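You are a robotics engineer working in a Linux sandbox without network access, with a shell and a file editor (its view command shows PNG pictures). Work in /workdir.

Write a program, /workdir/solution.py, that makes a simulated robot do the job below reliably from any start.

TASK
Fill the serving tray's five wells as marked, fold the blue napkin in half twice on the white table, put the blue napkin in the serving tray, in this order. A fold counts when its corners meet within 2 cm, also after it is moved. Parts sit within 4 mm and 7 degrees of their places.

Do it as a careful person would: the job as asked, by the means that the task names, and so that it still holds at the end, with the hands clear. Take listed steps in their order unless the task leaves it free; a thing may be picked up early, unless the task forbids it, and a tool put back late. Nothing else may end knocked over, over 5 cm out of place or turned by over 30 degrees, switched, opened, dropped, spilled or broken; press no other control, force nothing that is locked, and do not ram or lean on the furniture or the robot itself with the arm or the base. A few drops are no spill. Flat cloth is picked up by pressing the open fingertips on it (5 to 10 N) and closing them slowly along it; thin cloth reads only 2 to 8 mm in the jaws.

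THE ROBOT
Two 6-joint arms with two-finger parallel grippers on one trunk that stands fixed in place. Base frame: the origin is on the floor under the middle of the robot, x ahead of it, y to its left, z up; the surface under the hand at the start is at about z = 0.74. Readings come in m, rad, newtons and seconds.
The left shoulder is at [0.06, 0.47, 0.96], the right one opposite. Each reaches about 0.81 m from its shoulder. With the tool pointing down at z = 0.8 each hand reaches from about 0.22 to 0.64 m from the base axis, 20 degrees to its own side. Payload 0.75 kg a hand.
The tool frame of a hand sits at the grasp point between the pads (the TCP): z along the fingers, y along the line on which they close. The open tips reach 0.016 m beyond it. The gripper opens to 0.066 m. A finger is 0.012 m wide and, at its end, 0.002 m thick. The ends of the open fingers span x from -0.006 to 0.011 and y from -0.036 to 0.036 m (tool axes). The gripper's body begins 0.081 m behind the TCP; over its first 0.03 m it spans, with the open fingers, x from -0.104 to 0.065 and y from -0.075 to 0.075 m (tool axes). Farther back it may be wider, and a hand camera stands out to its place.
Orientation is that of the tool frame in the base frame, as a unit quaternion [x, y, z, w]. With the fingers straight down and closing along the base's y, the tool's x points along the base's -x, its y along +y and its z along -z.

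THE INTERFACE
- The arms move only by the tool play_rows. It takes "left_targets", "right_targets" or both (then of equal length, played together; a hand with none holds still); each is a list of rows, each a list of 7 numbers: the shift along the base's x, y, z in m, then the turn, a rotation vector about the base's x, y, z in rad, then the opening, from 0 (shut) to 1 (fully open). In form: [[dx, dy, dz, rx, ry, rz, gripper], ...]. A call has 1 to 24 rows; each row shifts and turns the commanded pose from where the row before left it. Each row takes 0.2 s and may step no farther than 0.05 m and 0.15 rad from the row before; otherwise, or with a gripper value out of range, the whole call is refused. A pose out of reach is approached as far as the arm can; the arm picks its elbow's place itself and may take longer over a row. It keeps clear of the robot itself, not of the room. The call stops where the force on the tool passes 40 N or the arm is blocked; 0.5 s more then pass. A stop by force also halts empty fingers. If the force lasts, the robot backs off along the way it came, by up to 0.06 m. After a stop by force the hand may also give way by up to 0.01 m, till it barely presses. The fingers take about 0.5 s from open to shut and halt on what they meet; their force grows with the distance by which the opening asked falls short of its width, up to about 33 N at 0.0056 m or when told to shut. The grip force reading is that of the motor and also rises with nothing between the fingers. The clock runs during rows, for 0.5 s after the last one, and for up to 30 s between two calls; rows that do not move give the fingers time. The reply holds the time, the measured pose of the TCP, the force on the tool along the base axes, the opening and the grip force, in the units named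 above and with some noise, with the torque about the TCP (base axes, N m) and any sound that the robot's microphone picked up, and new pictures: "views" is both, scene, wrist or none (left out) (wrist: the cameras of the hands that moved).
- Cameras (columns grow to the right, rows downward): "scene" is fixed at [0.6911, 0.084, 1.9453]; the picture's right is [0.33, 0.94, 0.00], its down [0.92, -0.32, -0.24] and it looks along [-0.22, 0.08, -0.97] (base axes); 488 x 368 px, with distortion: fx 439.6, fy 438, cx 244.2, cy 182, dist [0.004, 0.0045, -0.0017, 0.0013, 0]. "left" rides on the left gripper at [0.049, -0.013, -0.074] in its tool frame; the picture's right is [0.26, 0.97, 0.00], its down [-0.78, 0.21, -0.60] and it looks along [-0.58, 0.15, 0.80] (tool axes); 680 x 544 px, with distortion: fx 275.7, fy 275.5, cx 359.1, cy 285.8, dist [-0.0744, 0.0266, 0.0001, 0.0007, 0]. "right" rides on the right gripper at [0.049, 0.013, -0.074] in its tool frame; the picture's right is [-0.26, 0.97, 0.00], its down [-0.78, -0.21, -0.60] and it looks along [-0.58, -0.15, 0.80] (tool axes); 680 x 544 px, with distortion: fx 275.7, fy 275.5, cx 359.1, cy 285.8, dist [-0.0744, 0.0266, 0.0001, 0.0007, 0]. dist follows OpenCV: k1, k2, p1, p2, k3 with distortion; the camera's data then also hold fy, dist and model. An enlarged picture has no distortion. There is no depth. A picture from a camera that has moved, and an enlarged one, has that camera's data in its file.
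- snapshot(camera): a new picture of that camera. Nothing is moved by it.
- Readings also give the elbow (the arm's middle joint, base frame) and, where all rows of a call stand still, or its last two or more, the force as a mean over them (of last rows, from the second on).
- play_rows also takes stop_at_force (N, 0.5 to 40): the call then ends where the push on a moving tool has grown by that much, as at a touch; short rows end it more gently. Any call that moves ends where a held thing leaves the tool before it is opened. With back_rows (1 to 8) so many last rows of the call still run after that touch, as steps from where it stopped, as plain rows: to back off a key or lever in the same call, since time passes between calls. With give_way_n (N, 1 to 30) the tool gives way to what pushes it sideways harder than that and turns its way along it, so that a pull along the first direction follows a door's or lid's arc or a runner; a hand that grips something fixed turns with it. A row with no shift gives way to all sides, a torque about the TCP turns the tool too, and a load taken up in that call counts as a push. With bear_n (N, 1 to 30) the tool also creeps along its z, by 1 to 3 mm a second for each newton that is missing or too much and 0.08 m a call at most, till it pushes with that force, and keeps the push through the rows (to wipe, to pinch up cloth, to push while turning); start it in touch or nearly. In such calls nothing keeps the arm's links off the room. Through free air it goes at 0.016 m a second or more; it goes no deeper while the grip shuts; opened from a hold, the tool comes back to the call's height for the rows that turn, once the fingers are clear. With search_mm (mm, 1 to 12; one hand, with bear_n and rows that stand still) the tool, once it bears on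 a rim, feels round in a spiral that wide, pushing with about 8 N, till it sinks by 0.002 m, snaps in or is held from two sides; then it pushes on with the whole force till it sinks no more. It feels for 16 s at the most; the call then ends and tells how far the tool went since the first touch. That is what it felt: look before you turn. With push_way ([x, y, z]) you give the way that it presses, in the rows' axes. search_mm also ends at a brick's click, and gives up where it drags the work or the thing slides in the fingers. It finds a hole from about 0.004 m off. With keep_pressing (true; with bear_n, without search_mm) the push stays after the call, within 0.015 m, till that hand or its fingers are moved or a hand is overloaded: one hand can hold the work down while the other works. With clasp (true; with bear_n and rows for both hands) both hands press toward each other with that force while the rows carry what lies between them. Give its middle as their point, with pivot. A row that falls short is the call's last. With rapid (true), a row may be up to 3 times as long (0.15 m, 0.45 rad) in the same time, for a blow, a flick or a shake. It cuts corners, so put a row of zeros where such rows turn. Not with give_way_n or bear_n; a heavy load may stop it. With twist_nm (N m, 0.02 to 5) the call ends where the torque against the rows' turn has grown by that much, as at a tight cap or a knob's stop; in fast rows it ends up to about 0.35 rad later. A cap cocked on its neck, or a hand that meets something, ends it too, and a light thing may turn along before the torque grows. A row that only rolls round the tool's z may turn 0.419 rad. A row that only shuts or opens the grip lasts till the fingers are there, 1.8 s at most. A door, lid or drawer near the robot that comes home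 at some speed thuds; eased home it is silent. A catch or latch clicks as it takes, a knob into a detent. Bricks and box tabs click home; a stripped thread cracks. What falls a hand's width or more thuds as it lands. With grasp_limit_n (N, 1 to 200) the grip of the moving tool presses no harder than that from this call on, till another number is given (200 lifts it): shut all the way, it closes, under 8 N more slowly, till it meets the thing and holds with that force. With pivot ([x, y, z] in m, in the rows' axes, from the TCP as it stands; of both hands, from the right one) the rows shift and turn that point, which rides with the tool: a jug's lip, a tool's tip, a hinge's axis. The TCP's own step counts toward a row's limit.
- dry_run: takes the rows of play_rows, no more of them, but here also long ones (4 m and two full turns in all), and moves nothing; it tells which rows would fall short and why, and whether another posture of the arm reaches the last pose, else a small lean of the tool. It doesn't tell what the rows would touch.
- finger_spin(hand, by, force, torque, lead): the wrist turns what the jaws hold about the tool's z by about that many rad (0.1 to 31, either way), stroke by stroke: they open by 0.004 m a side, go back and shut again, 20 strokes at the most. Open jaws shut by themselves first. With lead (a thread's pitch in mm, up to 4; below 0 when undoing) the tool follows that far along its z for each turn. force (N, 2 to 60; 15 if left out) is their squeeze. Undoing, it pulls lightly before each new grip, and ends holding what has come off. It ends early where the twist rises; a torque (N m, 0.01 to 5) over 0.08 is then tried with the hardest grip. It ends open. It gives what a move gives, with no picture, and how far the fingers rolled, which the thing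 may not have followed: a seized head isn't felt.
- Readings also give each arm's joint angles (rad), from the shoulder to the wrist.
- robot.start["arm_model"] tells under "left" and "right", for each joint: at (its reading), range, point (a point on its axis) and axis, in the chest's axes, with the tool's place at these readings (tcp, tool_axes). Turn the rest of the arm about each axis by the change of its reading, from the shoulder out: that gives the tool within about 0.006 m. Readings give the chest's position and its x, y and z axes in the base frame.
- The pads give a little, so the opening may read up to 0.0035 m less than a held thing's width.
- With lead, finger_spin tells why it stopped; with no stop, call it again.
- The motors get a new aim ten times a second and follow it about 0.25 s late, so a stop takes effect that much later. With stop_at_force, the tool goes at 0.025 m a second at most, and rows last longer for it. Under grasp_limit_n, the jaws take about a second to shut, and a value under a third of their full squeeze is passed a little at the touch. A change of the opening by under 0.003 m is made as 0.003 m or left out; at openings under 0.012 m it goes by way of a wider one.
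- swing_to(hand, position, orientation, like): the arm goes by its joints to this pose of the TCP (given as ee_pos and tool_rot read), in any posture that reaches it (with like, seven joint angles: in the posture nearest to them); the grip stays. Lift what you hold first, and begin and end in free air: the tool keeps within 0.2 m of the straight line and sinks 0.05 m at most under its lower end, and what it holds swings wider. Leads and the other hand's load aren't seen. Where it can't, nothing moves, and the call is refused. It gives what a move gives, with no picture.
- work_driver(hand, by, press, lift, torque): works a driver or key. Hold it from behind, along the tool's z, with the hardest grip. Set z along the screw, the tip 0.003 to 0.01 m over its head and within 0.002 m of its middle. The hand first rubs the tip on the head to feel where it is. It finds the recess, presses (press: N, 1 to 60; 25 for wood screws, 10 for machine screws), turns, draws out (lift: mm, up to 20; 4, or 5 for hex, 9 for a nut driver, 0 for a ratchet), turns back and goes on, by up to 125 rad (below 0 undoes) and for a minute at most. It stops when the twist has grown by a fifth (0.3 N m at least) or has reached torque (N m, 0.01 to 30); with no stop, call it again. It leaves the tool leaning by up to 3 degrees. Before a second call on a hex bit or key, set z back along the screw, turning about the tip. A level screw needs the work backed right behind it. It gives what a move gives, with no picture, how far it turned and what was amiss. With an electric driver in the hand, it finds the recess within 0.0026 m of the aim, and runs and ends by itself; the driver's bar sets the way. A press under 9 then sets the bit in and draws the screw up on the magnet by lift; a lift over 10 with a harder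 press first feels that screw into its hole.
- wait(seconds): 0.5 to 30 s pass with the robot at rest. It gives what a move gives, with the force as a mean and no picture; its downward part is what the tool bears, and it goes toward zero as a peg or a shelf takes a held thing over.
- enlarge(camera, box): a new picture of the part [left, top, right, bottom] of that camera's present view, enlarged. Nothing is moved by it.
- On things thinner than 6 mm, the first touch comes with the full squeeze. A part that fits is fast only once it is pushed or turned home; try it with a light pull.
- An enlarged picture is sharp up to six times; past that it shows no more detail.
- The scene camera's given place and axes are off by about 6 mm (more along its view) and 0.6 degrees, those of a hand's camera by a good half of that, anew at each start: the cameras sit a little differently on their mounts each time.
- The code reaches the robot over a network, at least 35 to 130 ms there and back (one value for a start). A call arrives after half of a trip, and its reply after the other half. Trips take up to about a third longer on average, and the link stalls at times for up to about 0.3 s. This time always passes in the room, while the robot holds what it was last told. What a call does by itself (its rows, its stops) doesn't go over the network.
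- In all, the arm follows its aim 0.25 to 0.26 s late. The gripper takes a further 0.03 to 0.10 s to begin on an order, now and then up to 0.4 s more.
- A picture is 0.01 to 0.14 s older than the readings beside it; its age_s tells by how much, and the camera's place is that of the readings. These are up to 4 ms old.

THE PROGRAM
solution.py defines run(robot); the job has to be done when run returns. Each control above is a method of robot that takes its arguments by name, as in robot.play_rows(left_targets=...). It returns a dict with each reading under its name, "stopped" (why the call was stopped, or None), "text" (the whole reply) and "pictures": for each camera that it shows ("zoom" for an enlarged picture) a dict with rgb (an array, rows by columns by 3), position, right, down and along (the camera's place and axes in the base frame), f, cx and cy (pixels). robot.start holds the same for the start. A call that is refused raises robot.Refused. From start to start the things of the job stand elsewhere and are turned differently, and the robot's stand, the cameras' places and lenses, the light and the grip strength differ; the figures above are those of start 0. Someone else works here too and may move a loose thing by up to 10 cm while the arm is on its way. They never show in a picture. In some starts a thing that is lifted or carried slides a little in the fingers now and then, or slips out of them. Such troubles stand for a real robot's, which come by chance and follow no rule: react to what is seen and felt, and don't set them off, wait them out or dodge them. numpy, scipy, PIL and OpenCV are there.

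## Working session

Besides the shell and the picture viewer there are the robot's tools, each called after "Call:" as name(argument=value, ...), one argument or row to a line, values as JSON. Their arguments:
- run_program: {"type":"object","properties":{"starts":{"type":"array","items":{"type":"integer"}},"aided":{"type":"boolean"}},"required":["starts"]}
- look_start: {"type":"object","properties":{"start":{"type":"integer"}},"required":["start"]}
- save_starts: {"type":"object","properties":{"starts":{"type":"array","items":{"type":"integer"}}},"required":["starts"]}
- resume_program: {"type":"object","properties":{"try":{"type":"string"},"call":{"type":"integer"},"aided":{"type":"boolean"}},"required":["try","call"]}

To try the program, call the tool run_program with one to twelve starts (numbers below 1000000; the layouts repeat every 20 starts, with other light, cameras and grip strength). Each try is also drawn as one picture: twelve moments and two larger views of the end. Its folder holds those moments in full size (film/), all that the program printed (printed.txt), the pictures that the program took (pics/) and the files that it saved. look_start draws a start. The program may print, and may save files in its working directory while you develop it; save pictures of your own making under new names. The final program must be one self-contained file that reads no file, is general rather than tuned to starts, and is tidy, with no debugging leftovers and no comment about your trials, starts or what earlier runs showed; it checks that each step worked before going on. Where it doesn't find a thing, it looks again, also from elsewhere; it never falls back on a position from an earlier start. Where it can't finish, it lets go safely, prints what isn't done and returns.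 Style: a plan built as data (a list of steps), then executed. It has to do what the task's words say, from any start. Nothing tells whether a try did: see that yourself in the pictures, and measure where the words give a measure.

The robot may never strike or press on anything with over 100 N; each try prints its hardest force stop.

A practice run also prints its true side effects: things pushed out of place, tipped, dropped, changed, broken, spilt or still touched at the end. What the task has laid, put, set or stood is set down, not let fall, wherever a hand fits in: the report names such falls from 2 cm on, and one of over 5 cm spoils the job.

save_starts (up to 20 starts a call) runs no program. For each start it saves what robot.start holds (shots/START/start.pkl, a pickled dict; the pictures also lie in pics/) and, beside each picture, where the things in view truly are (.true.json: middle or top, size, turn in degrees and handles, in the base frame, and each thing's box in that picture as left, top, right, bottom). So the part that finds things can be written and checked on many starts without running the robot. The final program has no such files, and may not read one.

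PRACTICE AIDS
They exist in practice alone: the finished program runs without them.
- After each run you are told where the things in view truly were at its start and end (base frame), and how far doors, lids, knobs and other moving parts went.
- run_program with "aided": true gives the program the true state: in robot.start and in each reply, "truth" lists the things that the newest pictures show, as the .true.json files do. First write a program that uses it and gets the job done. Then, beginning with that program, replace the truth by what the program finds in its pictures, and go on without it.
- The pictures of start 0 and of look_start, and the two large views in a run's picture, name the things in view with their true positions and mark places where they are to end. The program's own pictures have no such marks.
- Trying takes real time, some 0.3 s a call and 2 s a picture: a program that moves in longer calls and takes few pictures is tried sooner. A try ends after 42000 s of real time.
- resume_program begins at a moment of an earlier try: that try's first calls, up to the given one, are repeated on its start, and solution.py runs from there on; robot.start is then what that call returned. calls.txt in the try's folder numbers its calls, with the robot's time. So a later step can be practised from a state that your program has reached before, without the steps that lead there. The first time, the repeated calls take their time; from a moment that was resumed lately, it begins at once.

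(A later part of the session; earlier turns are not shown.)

```bash
cd /workdir; cat src/g_carry.py; cat src/z_dev.py; cat dev/e27.py
```

```text
# ---------------------------------------------------------------- laying the napkin in the tray

SPINE_HOLD, TOWED_LENGTH = 0.034, 0.135


def towing(start, end):
    """Frames for a hand that tows a flat thing from lying behind the frame start to lying behind the frame end."""
    tails = [apply(start, -TOWED_LENGTH * Y), apply(end, -(TOWED_LENGTH + 0.06) * Y)]
    length = np.linalg.norm(tails[1] - tails[0])
    curve = CubicHermiteSpline([0, length], tails, [start[:3, 1], end[:3, 1]])
    frames = [flat(curve(way), heading(curve(way, 1)) - np.pi / 2) @ pose(TOWED_LENGTH * Y) for way in np.arange(0.006, length, 0.012)]
    return frames + straight(frames[-1], end, 0.012)


def towing_heights(tray, frames):
    """How high the napkin's leading edge has to be at each frame to pass over the rim and the parts."""
    ways = np.r_[0, np.cumsum(np.linalg.norm(np.diff([frame[:3, 3] for frame in frames], axis=0), axis=1))]
    needs = np.full(len(frames), 0.062)
    for index, frame in enumerate(frames):
        for part in tray.tops:
            aside, ahead, height = apply(inverse(frame), tray.top(part)[:3, 3])
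            if abs(aside) < 0.095 + part.radius and abs(ahead) < 0.025 + part.radius:
                needs[index] = max(needs[index], height + 0.04)
    heights = (needs - 0.7 * abs(ways - ways[:, None])).max(1)
    return np.minimum(heights, np.minimum(0.035 + 1.2 * ways, FLOOR_TOP + 0.012 + 0.9 * (ways[-1] - ways)))


def crosses_wells(tray):
    """Whether the row of wells lies to the right of the bay, so that the napkin has to pass over it."""
    return tray.frame[1, 1] < -np.sqrt(0.5)


def bay_frame(tray):
    """The frame of the napkin's place in the tray, with y along the side of the tray that runs to the left.

    A napkin that passes over the wells keeps away from the tall glass.
    """
    middle = apply(tray.frame, BAY_MIDDLE + 0.035 * X * crosses_wells(tray))
    return flat(middle, wrap(4 * heading(tray.frame[:3, 0])) / 4)


def lay_in_tray(body, tray):
    """Nips the folded napkin by its spine, lifts that over the rim and tows the rest after it into the tray."""
    arm = body.left
    for attempt, (depth, least) in enumerate(V["nips"]):
        tray.survey(body)
        square = see_square(body, 0.0); spread("before carry")
        frame, sides = square.box(); note("stack", ints(frame[:2, 3]), ints(sides), np.degrees(heading(frame[:3, 0])))
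        ahead = frame[:3, 1]
        anchor = square.border(frame[:3, 3], ahead, 0.03) - depth * ahead
        hold = nip(anchor, ahead, depth + 0.018, astride(arm, anchor, heading(ahead) - np.pi / 2, 0).tool, 0.157, 0.005)
        if pinch(body, square.edges[(square.edges.points - anchor) @ ahead < -0.01], {arm: hold}, 4, 0.022, is_sound=lambda: arm.width > least):
            break
    else:
        raise Trouble("the folded napkin is not caught")
    start = flat(apply(arm.tool, TIP), heading(ahead) - np.pi / 2)
    frames = towing(start, bay_frame(tray) @ pose(Y * ((anchor - frame[:3, 3]) @ ahead + 0.012)))
    tools = [arm.leaning(tip_at(apply(each, UP * height), each @ pose(axes=pointing_down(0))), spare=0.008)
             for each, height in zip(frames, towing_heights(tray, frames))]
    note("room", round(1e3 * min(tray.clearance(apply(tool, hand_points(0))) for tool in tools[:-3])), ints(towing_heights(tray, frames)))
    tools = [raised(arm.tool, 0.02)] + tools
    for way in np.array_split(np.arange(len(tools)), 4):
        body.travel({arm: [tools[index] for index in way]}, step=0.02, views="both"); spread("towing")
        check_hold([arm])
    let_go(body, arm, frames[-1][:3, 1], 0.04)


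def straighten(body, tray, part):
    """If the napkin has left the shaker leaning in its well, closes the fingers loosely round it, which rights it."""
    if not crosses_wells(tray):
        return
    arm, top, way = body.left, tray.seat(part), -tray.frame[:3, 1]
    tools = [holding(part, top, pointing_down(heading(way) + side * np.pi / 2)) for side in (-1, 1)]
    tool = arm.leaning(min(tools, key=lambda tool: abs(arm.angles_for(tool)[5])), way, 0.012)
    aside = pose(0.01 * way) @ tool
    for _ in range(3):
        body.travel({arm: [cruising(arm, arm.tool), cruising(arm, tool), raised(aside, 0.045)]}, {arm: FULL_OPENING}, views="wrist")
        view = tray.look(body, arm) or body.hand_view(arm); say("UPRIGHT?", part.name, [round(refine_top(view, part, top, np.eye(6)[:2], 0.003, m)[1], 2) for m in (top_match, close_match)], TRUTH and [t["tilt"] for n, t in TRUTH.items() if n.endswith(part.name) and "tilt" in t])
        if refine_top(view, part, top, np.eye(6)[:2], 0.003, close_match)[1] > FAIR_MATCH and not V.pop("pat", 0):
            return
        body.travel({arm: aside}, step=0.012)
        body.travel({arm: tool}, {arm: 2 * part.radius + 0.003}, step=0.003, views="wrist")
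        body.grip({arm: wide_opening(part)}, rows=2)


def check_tray(body, tray):
    """Looks whether the parts are still in their wells and the napkin lies flat within the rim."""
    tray.survey(body)
    square = see_square(body, FLOOR_TOP); spread("END")
    local = apply(inverse(tray.frame), square.outline) - BAY_MIDDLE
    say("FINAL seated", len(tray.seated), "margins", ints(BAY_HALF + local.min(0)[:2]), ints(BAY_HALF - local.max(0)[:2]), "sides", ints(square.box()[1]))
    if len(tray.seated) < len(PARTS):
        raise Trouble("a part has left its well")
    if (abs(local[:, :2]) - BAY_HALF).max() > 0.015:
        raise Trouble("the napkin lies over the tray's rim")


# ---------------------------------------------------------------- the plan

Step = namedtuple("Step", "what action things")


def make_plan():
    weave = Weave()
    return [Step("find the tray and its parts", get_bearings, ()),
            *[Step(f"stand the {part.name} in its well", fill_well, (part,)) for part in PARTS],
            Step("fold the napkin in half", fold_once, (weave,)),
            Step("take the folded napkin's open corner", take_open_corner, (weave,)),
            Step("fold the napkin in half again", fold_again, (weave,)),
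            Step("lay the napkin in the tray", lay_in_tray, ()),
            *[Step(f"see that the {part.name} still stands upright", straighten, (part,)) for part in (SALT, PEPPER)],
            Step("check the filled tray", check_tray, ())]


def run(robot):
    body, tray, plan = Body(robot), Tray(), make_plan()
    for index, step in enumerate(plan):
        try:
            step.action(body, tray, *step.things)
        except (Trouble, robot.Refused) as trouble:
            print(f"Stopped: {trouble}.\nNot done: {'; '.join(each.what for each in plan[index:])}.")
            with suppress(Trouble, robot.Refused):
                stand_down(body)
            return
        print(f"Done: {step.what}.")


# ---- development aids
import time, os, pickle
np.set_printoptions(precision=1, suppress=True, linewidth=200)
T0 = time.time()
CALLS = [0]
TRUTH = {}
LOG = open("log.txt", "w") if "runs" in os.getcwd() else None
def say(*a): print(*a, file=LOG, flush=True)
def note(*a): say("   ", *a)
def trace(body, reply, plans):
    odd = [l for l in reply["text"].split("\n") if not l.startswith(("left_", "right_", "chest", "t:")) and "joints allow" not in l]
    o = f'[{CALLS[0]}] t={reply["t"]:.1f} ({time.time()-T0:.0f})'
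    for arm in plans: o += f' | {arm.name[0]} {1e3*arm.tool[:3,3]} e{1e3*gap(arm.aim,arm.reading)[:3]} F{arm.force.round()} w{1e3*arm.width:.1f}'
    say(o, *odd, reply["stopped"] or "")
class Spy:
    def __init__(s, robot):
        s._r = robot; s.start = robot.start; s.Refused = robot.Refused; s.log = [("start", {}, robot.start)]; s._see(robot.start)
    def _see(s, r):
        seen = set()
        for t in r.get("truth") or []:
            if t["name"] not in seen: TRUTH[t["name"]] = t; seen.add(t["name"])
    def __getattr__(s, name):
        def call(**k):
            r = getattr(s._r, name)(**k); CALLS[0] += 1; s._see(r)
            if LOG: pickle.dump((name, k, {a: b for a, b in r.items() if a != "pictures"}), open("calls.pkl", "ab"))
            return r
        return call
def keep(kind, view, part, top, across=None, path="kept.pkl"):
    if LOG or path != "kept.pkl": pickle.dump(dict(kind=kind, call=CALLS[0], part=part.name, camera=view.camera.copy(), top=top, across=across, hidden=cv2.imencode(".png", view.hidden)[1], truth=next((t for n, t in TRUTH.items() if part.name in n and "label" not in n and "well" not in n and "tilt" in t), None)), open(path, "ab"))
def nap(tag=""):
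    t = TRUTH.get("blue napkin")
    if t is None: return
    c = np.array(t["own_corners"]); d = lambda i, j: round(1e3 * np.linalg.norm(c[i] - c[j]))
    say("    NAPKIN", tag, (1e3 * c).round().astype(int).tolist(), t["top_z"], t["lies_open"], "d03 d12 d01 d23 d02 d13", d(0, 3), d(1, 2), d(0, 1), d(2, 3), d(0, 2), d(1, 3)); return c
def start_number():
    import re
    return int(re.search(r"start(\d+)", os.getcwd()).group(1))
V = {}
SEEN = [np.eye(3)[:2]]
def corners(): return np.array(TRUTH["blue napkin"]["own_corners"])
def seen_corners():
    c = corners(); return np.c_[np.c_[c[:, :2], np.ones(4)] @ SEEN[0].T, c[:, 2]]
def similar(a, b):
    a, b = a @ [1, 1j], b @ [1, 1j]; k = np.vdot(a - a.mean(), b - b.mean()) / np.vdot(a - a.mean(), a - a.mean()); t = b.mean() - k * a.mean()
    return np.array([[k.real, -k.imag, t.real], [k.imag, k.real, t.imag]])
def map_truth(weave):
    if not TRUTH: return
    seen = weave.at(HALF_SIDE * np.array([-1, -1, 1, 1]), HALF_SIDE * np.array([1, -1, -1, 1]))[:, :2]
    SEEN[0] = similar(corners()[:, :2], seen)
    note("truth map residual", 1e3 * (seen_corners()[:, :2] - seen).ravel())
def ints(x): return np.round(1e3 * np.asarray(x)).astype(int).tolist()
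def state(tag, arm, goal, frame):
    if not TRUTH: return
    axes = frame[:3, :3].T
    say("AT", tag, "tip off", ints(axes @ (lower_tip(arm) - goal)), "corners from goal", ints((seen_corners() - on_table(goal)) @ axes.T), "top", TRUTH["blue napkin"]["top_z"], "w", round(1e3 * arm.width, 1))
def spread(tag, frame=np.eye(4)):
    if not TRUTH: return
    c = seen_corners(); w = np.linalg.norm(c[:, None] - c, axis=2).max()
    say("SPREAD", tag, round(1e3 * w), ints((c - on_table(c[1:3].mean(0))) @ frame[:3, :3]), "at", ints(c[1:3].mean(0)[:2]), "top", TRUTH["blue napkin"]["top_z"], TRUTH["blue napkin"]["lies_open"])
def hands(body):
    B = np.r_[HAND_BOXES, [[[-0.027, -0.06, -0.068], [0.027, 0.06, -0.04]]]]; P = np.concatenate([grid(*np.linspace(lo, hi, 5).T) for lo, hi in B]); a, b = body.left.tool, body.right.tool
    note("hands", round(1e3 * min(box_distance(apply(inverse(a) @ b, P), B), box_distance(apply(inverse(b) @ a, P), B))), ints(apply(b, TIP) - apply(a, TIP)), np.degrees(body.left.angles[3:]).round(), np.degrees(body.right.angles[3:]).round())
def run(robot):
    try: trial(robot)
    except Trouble as t: say("TROUBLE", t)
    except Exception:
        import traceback; say("CRASH", traceback.format_exc())
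        if LOG is None: raise
class Keeper(pickle.Pickler):
    def persistent_id(s, o):
        if isinstance(o, Spy): return "robot"
        if isinstance(o, Part): return "part:" + o.name
        if isinstance(o, type) and globals().get(o.__name__) is o and o.__module__ == Part.__module__: return "class:" + o.__name__
def checkpoint(path, index, body, tray, weave):
    body.overview._blurred = {}
    with open(path, "wb") as f: Keeper(f).dump((index, body, tray, weave, SEEN[0], CALLS[0], dict(TRUTH)))
def restore(path, spy):
    class Loader(pickle.Unpickler):
        def persistent_load(s, p):
            return spy if p == "robot" else next(x for x in PARTS if x.name == p[5:]) if p.startswith("part:") else globals()[p[6:]]
    index, body, tray, weave, SEEN[0], CALLS[0], truth = Loader(open(path, "rb")).load()
    TRUTH.update(truth)
    return index, body, tray, weave
def drive(robot, variant, skip=lambda step: False):
    """The whole plan, or a queued job (dev/jobs/START_*.json: run, call, V, do) from a checkpoint."""
    import glob, json
    s = start_number(); spy = Spy(robot); plan = make_plan(); first = 0; job = None
    V.update(json.load(open("/workdir/dev/V.json")))
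    if robot.start["t"] > 0:
        for f in sorted(glob.glob(f"/workdir/dev/jobs/{s}_*.json")):
            try: os.rename(f, f + ".taken"); job = json.load(open(f + ".taken")); break
            except OSError: pass
        first, body, tray, weave = restore(f"/workdir/runs/{job['run']}_start{s}/ck_{job['call']}.pkl", spy)
        plan = [step._replace(things=(weave,)) if step.things and isinstance(step.things[0], Weave) else step for step in plan]
        V.update(job["V"]); say("JOB", job)
        if job.get("do"): return globals()[job["do"]](body, tray, weave)
    else:
        if LOG: pickle.dump(robot.start, open("start.pkl", "wb"))
        body, tray, weave = Body(spy), Tray(), plan[6].things[0]; V.update(variant(s))
    say("VARIANT", V)
    for index, step in list(enumerate(plan))[first:(job or {}).get("until")]:
        if not job and skip(step): continue
        say("STEP", step.what, CALLS[0])
        if LOG and not job: checkpoint(f"ck_{CALLS[0]}.pkl", index, body, tray, weave)
        try: step.action(body, tray, *step.things)
        except Trouble as t:
            if step.action is not fill_well: raise
            say("TROUBLE", t)
    say("DONE")
def trial(robot): drive(robot, lambda s: {"pat": s % 3 == 0})
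```

```bash
cd /workdir; tail -40 runs/059_start247/log.txt | cut -c1-260
```

```text
AT half tip off [-45, 89, 71] corners from goal [[-4, 122, 75], [-1, 4, 1], [-1, 0, 2], [-9, 111, 84]] top 0.827 w 1.9
    end slid -2
[114] t=235.3 (510) | r [405.6 -70.5 767.5] e[ 2.7 -2.4 -0.5] F[2. 2. 3.] w2.2 | l [514.8 -34.4 762.3] e[ 1.4  1.2 -2.5] F[-9.  9.  5.] w1.9 
    hands 53 [-107, -21, 2] [-126.  -34.   12.] [-116.   17.  127.]
AT laid tip off [-43, 36, 11] corners from goal [[4, 60, 21], [2, 2, 1], [2, -2, 2], [-6, 51, 30]] top 0.77 w 1.9
[115] t=236.8 (520) | r [418.3 -91.6 764.3] e[-0.4 -3.4 -4. ] F[ 4.  7. -4.] w44.2 
    NAPKIN opened [[549, -10, 762], [557, -65, 741], [558, -68, 742], [541, -20, 770]] 0.77 0.27 d03 d12 d01 d23 d02 d13 15 3 59 58 62 56
[116] t=238.7 (531) | r [420.9 -95.8 841.4] e[ 2.5 -7.6 -6.7] F[-1. -1. -4.] w44.2 
[117] t=242.2 (548) | r [ 242.5 -507.3  990.2] e[ 2.7 -7.4 -9.3] F[-0.  1. -6.] w44.2 
[118] t=243.6 (555) | l [519.3 -50.9 779.6] e[ 1.  -0.2  0.3] F[-10.  10.   3.] w45.6 
    NAPKIN opened [[565, -63, 742], [558, -63, 741], [560, -67, 742], [555, -67, 743]] 0.768 0.27 d03 d12 d01 d23 d02 d13 11 5 7 5 6 5
[119] t=246.2 (558) | l [524.1 -94.4 853.5] e[ 2.   0.1 -4.1] F[ 1.  0. -6.] w45.6 
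SPREAD left off 11 [[6, 1, 2], [-1, 2, 1], [1, -2, 2], [-4, -2, 3]] at [573, -71] top 0.768 0.27
[120] t=248.2 (559) | l [489.1 150.5 937.4] e[ 4.1 -0.5 -3.4] F[ 9. -5. -2.] w45.6 
CRASH Traceback (most recent call last):
  File "solution.py", line 2330, in run
    try: trial(robot)
         ~~~~~^^^^^^^
  File "solution.py", line 2376, in trial
    def trial(robot): drive(robot, lambda s: {"pat": s % 3 == 0})
                      ~~~~~^^^^^^^^^^^^^^^^^^^^^^^^^^^^^^^^^^^^^^
  File "solution.py", line 2371, in drive
    try: step.action(body, tray, *step.things)
         ~~~~~~~~~~~^^^^^^^^^^^^^^^^^^^^^^^^^^
  File "solution.py", line 2122, in fold_again
    body.swing(left, left.reading_for(pose([0.36, 0.25, 1.0], pointing_down(-1.6)), 1), 1)
    ~~~~~~~~~~^^^^^^^^^^^^^^^^^^^^^^^^^^^^^^^^^^^^^^^^^^^^^^^^^^^^^^^^^^^^^^^^^^^^^^^^^^^^
  File "solution.py", line 622, in swing
    reply = self.robot.swing_to(hand=arm.name, position=command[:3, 3].tolist(),
                                orientation=Rotation.from_matrix(command[:3, :3]).as_quat().tolist(),
                                like=np.insert(angles, 2, 0.0).tolist())
  File "solution.py", line 2290, in call
    r = getattr(s._r, name)(**k); CALLS[0] += 1; s._see(r)
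           ~~~~~~~~~~~~^^
Refused: it found no way there; nothing moved
```

```bash
cd /workdir; cat src/f_fold.py
```

```text
# ---------------------------------------------------------------- taking hold of cloth

# A pinch: the tool's pose and opening as the fingertips meet the table, and its pose at each width while they shut.
Pinch = namedtuple("Pinch", "tool opening at")


def astride(arm, point, yaw, opening, spare=0.012):
    """A pinch in which both fingers gather the cloth toward the point between them."""
    tool = tip_at(point, pointing_down(yaw))
    tool = arm.leaning(tool, tool[:3, 1], spare)
    return Pinch(tool, opening, lambda width: tool)


def nip(anchor, outward, opening, axes, tilt, lag):
    """A pinch in which one finger stays on the cloth at the anchor and the other one sweeps the border up against it.

    The hand tilts, so that the sweeping finger keeps to the bare table.
    """
    tilted = turn(np.cross(UP, outward) * tilt)

    def at(width):
        sweeper = on_table(anchor) + outward * (width - lag * min(1, (opening - width) / 0.018)) + UP * 0.006 * abs(axes[2, 0])
        return tip_at(sweeper - tilted @ outward * width / 2, tilted @ axes[:3, :3])

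    return Pinch(at(opening), opening, at)


def backed_off(arm, tool):
    return arm.leaning(raised(tool @ pose(-0.05 * UP), 0.045), tool[:3, 1], 0.006)


def lift_off(body, arms):
    body.move({arm: [raised(arm.tool, 0.025), backed_off(arm, arm.tool)] for arm in arms}, step=0.025)


def press(body, edges, pinches, force, hover, tries=1, **options):
    """Presses the open fingertips on the cloth; False if the hand cameras do not find its edges where they were.

    With more than one try, a hand that lands off its place or with one finger higher is set down anew.
    """
    body.travel({arm: [cruising(arm, arm.tool), backed_off(arm, each.tool)] for arm, each in pinches.items()},
                {arm: each.opening for arm, each in pinches.items()}, views="wrist")
    goals = {}
    for arm, each in pinches.items():
        if arm.take_bearings(body.hand_view(arm), lambda eye: edges, 0.002 * (hover > 0.02)) is None:
            return False
        out = level(arm.bearing(each.tool[:3, 3]))
        give = np.r_[-(0.0004 + 0.00045 * force) * out, 0.009 * np.cross(UP, out)]
        goals[arm] = raised(nudged(each.tool, give, apply(each.tool, TIP)), hover)
    for left_over in range(tries)[::-1]:
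        body.travel(goals)
        body.play({arm: [arm.reading_for(goal)] * (6 + int(hover / 0.003)) for arm, goal in goals.items()},
                  bear_n=force, push_way=DOWN, views="wrist", **options)
        for arm, goal in list(goals.items()):
            tool = pinches[arm].tool
            error = np.r_[(apply(arm.tool, TIP) - apply(tool, TIP)) * [1, 1, 0], gap(tool, arm.tool)[3:]]
            note("pressed", arm.name, 1e3 * (apply(arm.tool, TIP) - apply(tool, TIP)), np.degrees(error[3:]))
            goals[arm] = nudged(goal, -0.8 * error, apply(goal, TIP))
            if abs(error[:3] @ tool[:3, 1]) < 0.002 and abs(error[3:] @ np.cross(UP, tool[:3, 1])) < 0.0095:
                del goals[arm]
        if not goals or not left_over:
            return True
        lift_off(body, goals)


def drag(body, edges, holds, shift, force):
    """Presses the open fingertips on the cloth and draws it along by the shift, or till it is taut."""
    if press(body, edges, holds, force, 0.012):
        body.play({arm: straight(arm.aim, pose(arm.aim[:3, 3] + shift, arm.aim), 0.006) for arm in holds}, bear_n=force, push_way=DOWN)
        for arm, each in holds.items(): note("dragged", arm.name, 1e3 * (apply(arm.tool, TIP) - apply(each.tool, TIP)))
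        lift_off(body, holds)


def pinch(body, edges, pinches, force, hover, tries=1, is_sound=lambda: True):
    """Shuts the pressed fingertips along the cloth; False, with the cloth let go again, if the hold is empty or not sound."""
    def sweep(shares):
        widths = {arm: np.r_[np.linspace(each.opening, 0.013, 11), np.zeros(4)][shares] for arm, each in pinches.items()}
        ways = {arm: [nudged(arm.aim, gap(each.at(arm.opening), each.at(width))) for width in widths[arm]] for arm, each in pinches.items()}
        body.play(ways, widths, bear_n=force, push_way=DOWN, views="wrist")

    if not press(body, edges, pinches, force, hover, tries):
        return False
    sweep(np.arange(1, 15))
    for arm, each in pinches.items(): note("closed", arm.name, 1e3 * (apply(arm.tool, TIP) - apply(each.at(0), TIP)), np.degrees(gap(each.at(0), arm.tool)[3:]), "WIDTH", round(1e3 * arm.width, 1))
    nap("closed")
    missed = [arm for arm in pinches if arm.width < THINNEST_HOLD]
    if missed:
        lift_off(body, missed)
    elif is_sound():
        return True
    pinches = {arm: each for arm, each in pinches.items() if arm not in missed}
    if pinches:
        sweep(np.arange(10, -1, -1)); nap("undone")
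        lift_off(body, pinches)
    return False


def check_hold(arms):
    if min(arm.width for arm in arms) < THINNEST_HOLD:
        raise Trouble("the napkin has slipped out of the fingers")


def let_go(body, arm, outward, opening, way_off=((0, 0.03), (0, 0.08))):
    """Opens the hand so that the finger on the cloth's side stays and the held tail can fall outward.

    Then the hand leaves by these steps outward and up.
    """
    apart = arm.tool[:3, 1] * np.sign(arm.tool[:3, 1] @ outward)
    widths = np.linspace(0.014, opening, 4)
    tools = [pose(arm.tool[:3, 3] + apart * width / 2, arm.tool) for width in widths]
    body.play({arm: [arm.reading_for(tool) for tool in tools]}, {arm: widths}, views="wrist")
    nap("opened")
    body.move({arm: [arm.leaning(pose(out * outward + height * UP) @ tools[-1], spare=0.004) for out, height in way_off]}, step=0.015, views="wrist")


# ---------------------------------------------------------------- the first fold

CREASE_X, HANGING = 0.364, 0.1575
SCOOP_WAYS = np.radians([-42, -50, -86])
SCOOP_LEAN, SCOOP_OPENING, SCOOP_HEIGHT, HOLD_LEAN = np.radians(57), 0.055, 0.005, np.radians(47)


def scooping(tip, way, lean, opening):
    """The tool with one finger under the other and the lower one's tip at this point, leant along the heading way."""
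    tilt = turn(np.cross(level(way), UP) * lean)
    return tip_at(tip + tilt @ level(way) * opening / 2, tilt @ pointing_down(way - np.pi / 2))


def lower_tip(arm):
    return apply(arm.tool, TIP - Y * arm.width / 2)


def draw_clear(body, tray, cloth):
    """Draws the open napkin to the right if it lies too near the tray for the left hand; True if it lay clear."""
    arm, (frame, _) = body.right, cloth.box()
    side = cloth.border(frame[:3, 3], frame[:3, 1])
    hand = apply(astride(body.left, side - 0.024 * frame[:3, 1], heading(-frame[:3, 1]), 0.05).tool, hand_points(0.05))
    for way in np.arange(0, 0.12, 0.01):
        if min(tray.clearance(points - way * Y) for points in (hand, cloth.outline)) > 0.018 + 0.015 * (way > 0):
            break
    note("draw clear", way)
    hold = astride(arm, cloth.border(frame[:3, 3], -frame[:3, 1]) + 0.035 * frame[:3, 1], heading(frame[:3, 1]), 0.062)
    if way:
        drag(body, cloth.edges, {arm: hold}, -(way + 0.008) * Y, 4)
    return not way


def gathered_evenly(body, frame):
    """False if a side of the pinched napkin is too short: what has slid in under the fingers would shorten one layer."""
    with suppress(Trouble):
        cloth, ways = see_napkin(body, 0.0015), np.outer([-1, 1], frame[:3, 0])
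        for side in (0.155, -0.155):
            ends = np.array([cloth.border(apply(frame, side * Y), way, 0.01) for way in ways]); say("GATHERED", ints(np.linalg.norm(ends[1] - ends[0])), cloth.lightness_at(ends + 0.008 * ways))
            if cloth.lightness_at(ends + 0.008 * ways).min() > 0.6 and np.linalg.norm(ends[1] - ends[0]) < 0.317:
                return False
    if V.pop("redo", 0): return False  #D
    return True


def smooth(body, cloth):
    """Draws one half of the open napkin away from the other, so that a ridge between them flattens out."""
    frame, _ = cloth.box()
    way = frame[:3, 0] * np.sign(0.46 - frame[0, 3])
    points = {arm: apply(frame, -0.145 * arm.hand * Y) + 0.08 * way for arm in body.arms.values()}
    holds = {arm: astride(arm, point, arm.bearing(point), 0.05, 0.06) for arm, point in points.items()}
    drag(body, cloth.edges, holds, 0.055 * way, 4); nap("smoothed")


def take_sides(body, tray, weave):
    """Pinches the open napkin at the middles of its left and right side; returns the two pinches."""
    rumpled = False
    for attempt in range(12):
        park(body, body.arms.values(), attempt % 2)
        try:
            cloth = see_napkin(body, 0.0015)
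            if rumpled:
                rumpled = False
                smooth(body, cloth)
                continue
            if attempt < 3 and not draw_clear(body, tray, cloth):
                continue
            weave.learn(cloth); map_truth(weave)
        except Trouble as t:
            note("take_sides", t)
            continue
        points = {body.left: weave.at(0, HALF_SIDE - 0.023), body.right: weave.at(0, 0.018 - HALF_SIDE)}
        line = points[body.left] - points[body.right]
        pinches = {arm: astride(arm, point, heading(line * arm.hand), 0.047) for arm, point in points.items()}
        if pinch(body, cloth.edges, pinches, 4, 0.01, 4, lambda: attempt > 5 or gathered_evenly(body, weave.frame)):
            return pinches
        rumpled = True
    raise Trouble("the open napkin is not found or not caught")


def crease_end(arm, tray):
    """How far to the left the folded napkin can be held, with room for the hand to lie low along its end."""
    def hand(ahead, way, lean=SCOOP_LEAN, opening=SCOOP_OPENING):
        tool = scooping(np.array([CREASE_X + ahead, 0.17 * ahead, TABLE_Z + 0.004]), way, lean, opening)
        return apply(tool, np.r_[hand_points(opening), arm.wrist + grid(*[[-0.04, 0, 0.04]] * 3)])

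    points = np.concatenate([hand(0, SCOOP_WAYS[0]), hand(0.04, SCOOP_WAYS[1]), hand(0.085, SCOOP_WAYS[1]),
                             *[hand(0.13, way) for way in np.linspace(*SCOOP_WAYS[1:], 4)], hand(0.13, SCOOP_WAYS[2], HOLD_LEAN, 0)])
    return next((y for y in np.arange(0.045, -0.04, -0.005) if tray.clearance(points + y * Y) > 0.016), -0.04)


def fold_once(body, tray, weave):
    """Hangs the napkin by the middles of its sides and lays it down doubled, with the crease toward the robot.

    The left hand turns its wrist over on the way, and stays with its lower finger under the crease's end.
    """
    left, right = body.left, body.right
    spots = {arm: each.tool for arm, each in take_sides(body, tray, weave).items()}
    origin = flat(apply(spots[left], TIP), heading(apply(spots[left], TIP) - apply(spots[right], TIP)) - np.pi / 2)
    left_y = crease_end(left, tray); note("left_y", left_y)

    def hands(frame):
        return {arm: arm.leaning(frame @ inverse(origin) @ spot, spare=0.012) for arm, spot in spots.items()}

    def above(ahead, height, roll=0.0):
        return pose([CREASE_X + ahead, left_y, TABLE_Z + height] + left.shift * [1, 1, 0], turn(-Y * roll))

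    body.travel({arm: raised(arm.tool, 0.04) for arm in spots}, step=0.02)
    run = 1.18 * HANGING + 0.03
    top, start = pose(origin[:3, 3] - 0.02 * X + UP * (HANGING + 0.024), origin), above(run, HANGING + 0.024, 0.13)
    poses = [hands(frame) for frame in [between(origin, top, 0.5), top] + [between(top, start, k / 4) for k in range(1, 5)]]
    body.move({arm: [each[arm] for each in poses] for arm in spots}, step=0.025, rest=2, views="wrist")
    nap("hanging")
    check_hold(spots)
    frames = [start]
    for frame in (above(run / 2 + 0.015, HANGING / 2 + 0.02, 0.2), above(0.03, 0.018, 0.26), above(0, 0.009, 0.26)):
        frames += straight(frames[-1], frame, 0.018)
    poses = [hands(frame) for frame in frames]
    tips = np.array([apply(each[left], TIP) for each in poses])
    last = left.reading_for(scooping(tips[-1], SCOOP_WAYS[0], np.radians(44), 0), -1)
    tips += np.linspace(apply(left.aim, TIP) - tips[0], apply(last, TIP) - tips[-1], len(tips))
    wrist = left.angles_for(last, -1)[3:]
    way = left.wrist_way(left.angles_for(left.aim), [wrist[0], 0.2, wrist[2]], [tips[0]] * 10)
    body.play({left: way + way[-1:]})
    over = left.wrist_way(left.angles_for(way[-1], 1), [wrist[0], -0.2, wrist[2]], [tips[0]] * 2)[-1]
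    body.swing(left, over, -1)
    way = left.wrist_way(left.angles_for(over, -1), wrist, tips[1:])
    body.play({left: way + way[-1:], right: [right.reading_for(each[right]) for each in poses[1:]]}, views="wrist")
    nap("laid")
    check_hold(spots)
    if left.angles[4] > 0:
        raise Trouble("the left wrist did not stay turned over")
    body.move({right: raised(right.tool, 0.003)}, {right: 0.02}, rest=1)
    away = [hands(above(*place))[right] for place in ((-0.022, 0.02, 0.13), (-0.03, 0.05), (-0.02, 0.1))]
    body.move({right: away}, step=0.025)
    strip = see_strip(body, weave)
    spread("fold1", weave.frame)
    sides = apply(inverse(weave.frame), [strip.border(weave.at(0.06, y), way * weave.frame[:3, 0]) for y in (-0.14, 0.1) for way in (-1, 1)])
    note("sides", ints(sides[:, 0]))
    if np.ptp(sides[:, 0]) > HALF_SIDE + 0.035:
        raise Trouble("the corners of the first fold do not meet")


def see_strip(body, weave):
    """Looks at the napkin folded once, with the right hand out of the way, and finds the frame of its upper layer."""
    for place in (0, 1):
        park(body, [body.right], place)
        try:
            strip = see_napkin(body, 0.0035)
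            frame, sides = strip.box()
            weave.follow(strip, frame @ pose([sides[0] / 2 - HALF_SIDE - 0.004, 0, 0]), lambda threads: threads[:, 0] > 0.05)
            return strip
        except Trouble:
            if place:
                raise


def flat_edges(strip, weave, left_end):
    """The edges of the upper layer's squares where it lies flat, up to this far to the left."""
    local = apply(inverse(weave.frame), strip.edges.points)
    return strip.edges[(local[:, 0] > 0.04) & (local[:, 1] < left_end)]


# ---------------------------------------------------------------- the second fold

OPEN_TAIL = 0.036
NIP_DEPTHS, NIP_WAY, NIP_LEAN = (0.027, 0.032, 0.029, 0.036, 0.032, 0.04), np.radians(32), np.radians(44)

# Places on the way down as the end is laid over: how far short of its goal and how high the left hand is, then how far
# ahead of it and above it the right hand is. The right hand leaves some slack, or the lower layer would turn.
LAY_OVER = ((0.145, 0.156, -0.011, -0.008), (0.052, 0.07, 0.0, -0.003))
LAY_DOWN = ((0.002, 0.022, -0.002, 0.0), (-0.002, 0.014, -0.003, 0.0))
WAY_OFF_CORNER = ((0.008, 0.008), (0.017, 0.018), (0.028, 0.03), (0.04, 0.05), (0.045, 0.08))


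def take_open_corner(body, tray, weave):
    """Slides the left hand's lower finger along under the strip's end and shuts on both layers near the open corner.

    The right hand holds the strip down meanwhile.
    """
    arm, opening = body.left, SCOOP_OPENING
    for attempt in range(3):
        strip = see_strip(body, weave)
        pin = astride(body.right, weave.at(0.1, -0.03), heading(weave.frame[:3, 1]), 0.06)
        if press(body, flat_edges(strip, weave, 0.13), {body.right: pin}, 3, 0.012, keep_pressing=True):
            break
    frame = weave.frame
    first, (plough, last) = SCOOP_WAYS[0], SCOOP_WAYS[1:] + heading(frame[:3, 0])
    start = lower_tip(arm)
    low = on_table(start) + UP * SCOOP_HEIGHT + 0.006 * level(first)
    goal = weave.at(HALF_SIDE - 0.042, HALF_SIDE - 0.023) + UP * SCOOP_HEIGHT
    state("pinned", arm, low, frame)
    shares = np.linspace(0.2, 1, 5)
    tools = [scooping(start + (low - start) * share, first, np.radians(44 + 13 * share ** 2), opening * share) for share in shares]
    body.play({arm: [arm.reading_for(tool) for tool in tools + tools[-1:]]}, {arm: [0.0, *np.maximum(opening * shares, 0.013)]}, views="wrist")
    state("open", arm, low, frame)
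    arm.correct()
    turned = low + 0.3 * (goal - low) + 0.35 * frame[:3, 1] * ((goal - low) @ frame[:3, 1])
    tools = [scooping(low + share * (turned - low), first + share * (plough - first), SCOOP_LEAN, opening) for share in shares]
    body.glide(arm, tools + [scooping(tip, plough, SCOOP_LEAN, opening) for tip in ((turned + goal) / 2, goal)], 0.008, views="wrist")
    state("slid", arm, goal, frame)
    body.glide(arm, [scooping(goal, way, SCOOP_LEAN, opening) for way in np.linspace(plough, last, 8)[1:]], 0.01, views="wrist")
    state("round", arm, goal, frame)
    widths, shares = [*np.linspace(opening, 0.013, 5)[1:], 0.0, 0.0, 0.0], [0.3, 0.55, 0.8, 1, 1, 1, 1]
    tools = [scooping(goal + UP * share * (0.011 - SCOOP_HEIGHT), last, SCOOP_LEAN + share * (HOLD_LEAN - SCOOP_LEAN), width)
             for share, width in zip(shares, widths)]
    body.play({arm: [arm.reading_for(tool) for tool in tools]}, {arm: widths}, views="wrist")
    state("shut", arm, goal, frame)
    lift_off(body, [body.right])
    check_hold([arm])


def take_closed_corner(body, weave):
    """Nips the crease's left end with the right hand; returns where the nipped place lay, and how far from the end."""
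    arm = body.right
    for depth in NIP_DEPTHS:
        strip = see_strip(body, weave)
        across, along = weave.frame[:3, 0], weave.frame[:3, 1]
        anchor = strip.border(weave.at(0, HALF_SIDE - 0.045), -across) + 0.025 * across + (0.045 - depth) * along
        state("seen", body.left, weave.at(HALF_SIDE, HALF_SIDE), weave.frame)
        outward = level(heading(along) + NIP_WAY)
        hold = nip(anchor, outward, depth + 0.023, pointing_down(heading(outward) - np.pi / 2, NIP_LEAN), 0.035, 0.0035)
        if pinch(body, flat_edges(strip, weave, 0.12), {arm: hold}, 3, 0.016):
            hands(body)
            body.move({arm: tip_at(anchor + 0.004 * across + 0.04 * UP, hold.tool)}, step=0.015, rest=1, views="wrist")
            note("test lift", round(1e3 * arm.width, 1))
            if arm.width > THINNEST_HOLD + 0.0003:
                return anchor, depth
            body.move({arm: tip_at(anchor + 0.01 * UP, hold.tool)}, step=0.015)
            let_go(body, arm, outward, 0.04)
    raise Trouble("the napkin's closed corner is not caught")


def follow_end(body, weave):
    """Shifts the weave's frame to where the strip's right end has slid, if that end is in sight."""
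    point, along = weave.at(0.16, -HALF_SIDE), weave.frame[:3, 1]
    area = point[:2] - [0.22, 0.14], point[:2] + [0.06, 0.14]
    view = body.scene_view(grid(*np.transpose(area), [TABLE_Z]))
    with suppress(Trouble):
        slid = Cloth(view, TABLE_Z + 0.002, area).border(point, -along, 0.008) - point; note("end slid", ints(slid @ along))
        if np.linalg.norm(slid) < 0.025:
            weave.frame = pose(slid + 0.002 * along) @ weave.frame


def fold_again(body, tray, weave):
    """Lifts the strip's left end by both corners, draws the strip along, and lays that end over on the other one."""
    left, right = body.left, body.right
    see_strip(body, weave)
    held = (weave.at(HALF_SIDE, HALF_SIDE) - apply(left.tool, TIP)) @ weave.frame[:3, :3]; note("held", ints(held))
    anchor, depth = take_closed_corner(body, weave)
    tips = {right: anchor, left: on_table(apply(left.tool, TIP))}
    across = weave.frame[:3, 0]
    origin = flat(tips[left], heading(across))
    holds = {arm: inverse(origin) @ tip_at(tip + (arm is right) * 0.002 * across, arm.tool) for arm, tip in tips.items()}

    def carry(frames, step, leads=((0, 0),) * 3, **options):
        """Takes both holds through the frames, the right one ahead and higher by the leads."""
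        body.travel({arm: [arm.leaning(frame @ pose(np.r_[0, -lead, rise] * (arm is right)) @ hold, spare=0.004)
                           for frame, (lead, rise) in zip(frames, leads)] for arm, hold in holds.items()}, step=step, **options)
        hands(body)
        check_hold(holds)

    def laid(back, height):
        return flat(weave.at(HALF_SIDE, -HALF_SIDE), heading(weave.frame[:3, 0])) @ pose([-held[0] - 0.001, OPEN_TAIL + back, height])

    carry([origin @ pose([0, 0, 0.05])], 0.02, views="wrist")
    top = pose([origin[0, 3], 0.14 + left.shift[1], TABLE_Z + 0.19])
    carry([origin @ pose([0, 0.01, 0.11]), top], 0.025, [(0, -0.008)] * 2, views="wrist")
    drawn = see_napkin(body, 0.0035)
    end = drawn.outline[drawn.outline[:, 1] < drawn.outline[:, 1].min() + 0.06]
    guess = flat([end[:, 0].max() - HALF_SIDE - 0.003, end[:, 1].min() + HALF_SIDE + 0.005], 0.0)
    weave.follow(drawn, guess, lambda threads: (threads[:, 0] > 0.05) & (threads[:, 1] < -0.06))
    state("drawn", left, weave.at(HALF_SIDE, -HALF_SIDE), weave.frame); note("yaw", np.degrees(heading(weave.frame[:3, 0])), np.degrees(heading(across)))
    holds[right][:2, 3] += [-0.005, depth - OPEN_TAIL - apply(inverse(origin), anchor)[1]]
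    carry([laid(*place[:2]) for place in LAY_OVER], 0.02, [place[2:] for place in LAY_OVER], views="both")
    state("half", left, weave.at(HALF_SIDE, -HALF_SIDE), weave.frame)
    follow_end(body, weave)
    carry([laid(*place[:2]) for place in LAY_DOWN], 0.012, [place[2:] for place in LAY_DOWN], views="both")
    state("laid", left, weave.at(HALF_SIDE, -HALF_SIDE), weave.frame)
    let_go(body, right, -weave.frame[:3, 1], 0.044)
    park(body, [right])
    let_go(body, left, -weave.frame[:3, 1], 0.046, WAY_OFF_CORNER)
    spread("left off", weave.frame)
    body.move({left: left.leaning(top @ holds[left], spare=0.004)})
    body.swing(left, left.reading_for(pose([0.36, 0.25, 1.0], pointing_down(-1.6)), 1), 1)
    see_square(body, 0.0)


def see_square(body, floor):
    """Looks at the napkin with the hands out of the way, and makes sure that it lies folded to a quarter."""
    for place in (0, 1):
        park(body, body.arms.values(), place)
        try:
            square = see_napkin(body, floor + 0.007); note("square", ints(square.box()[1]))
            if abs(square.box()[1] - HALF_SIDE).max() > 0.038:
                raise Trouble("the napkin does not lie folded with its corners together")
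            return square
        except Trouble:
            if place:
                raise
```

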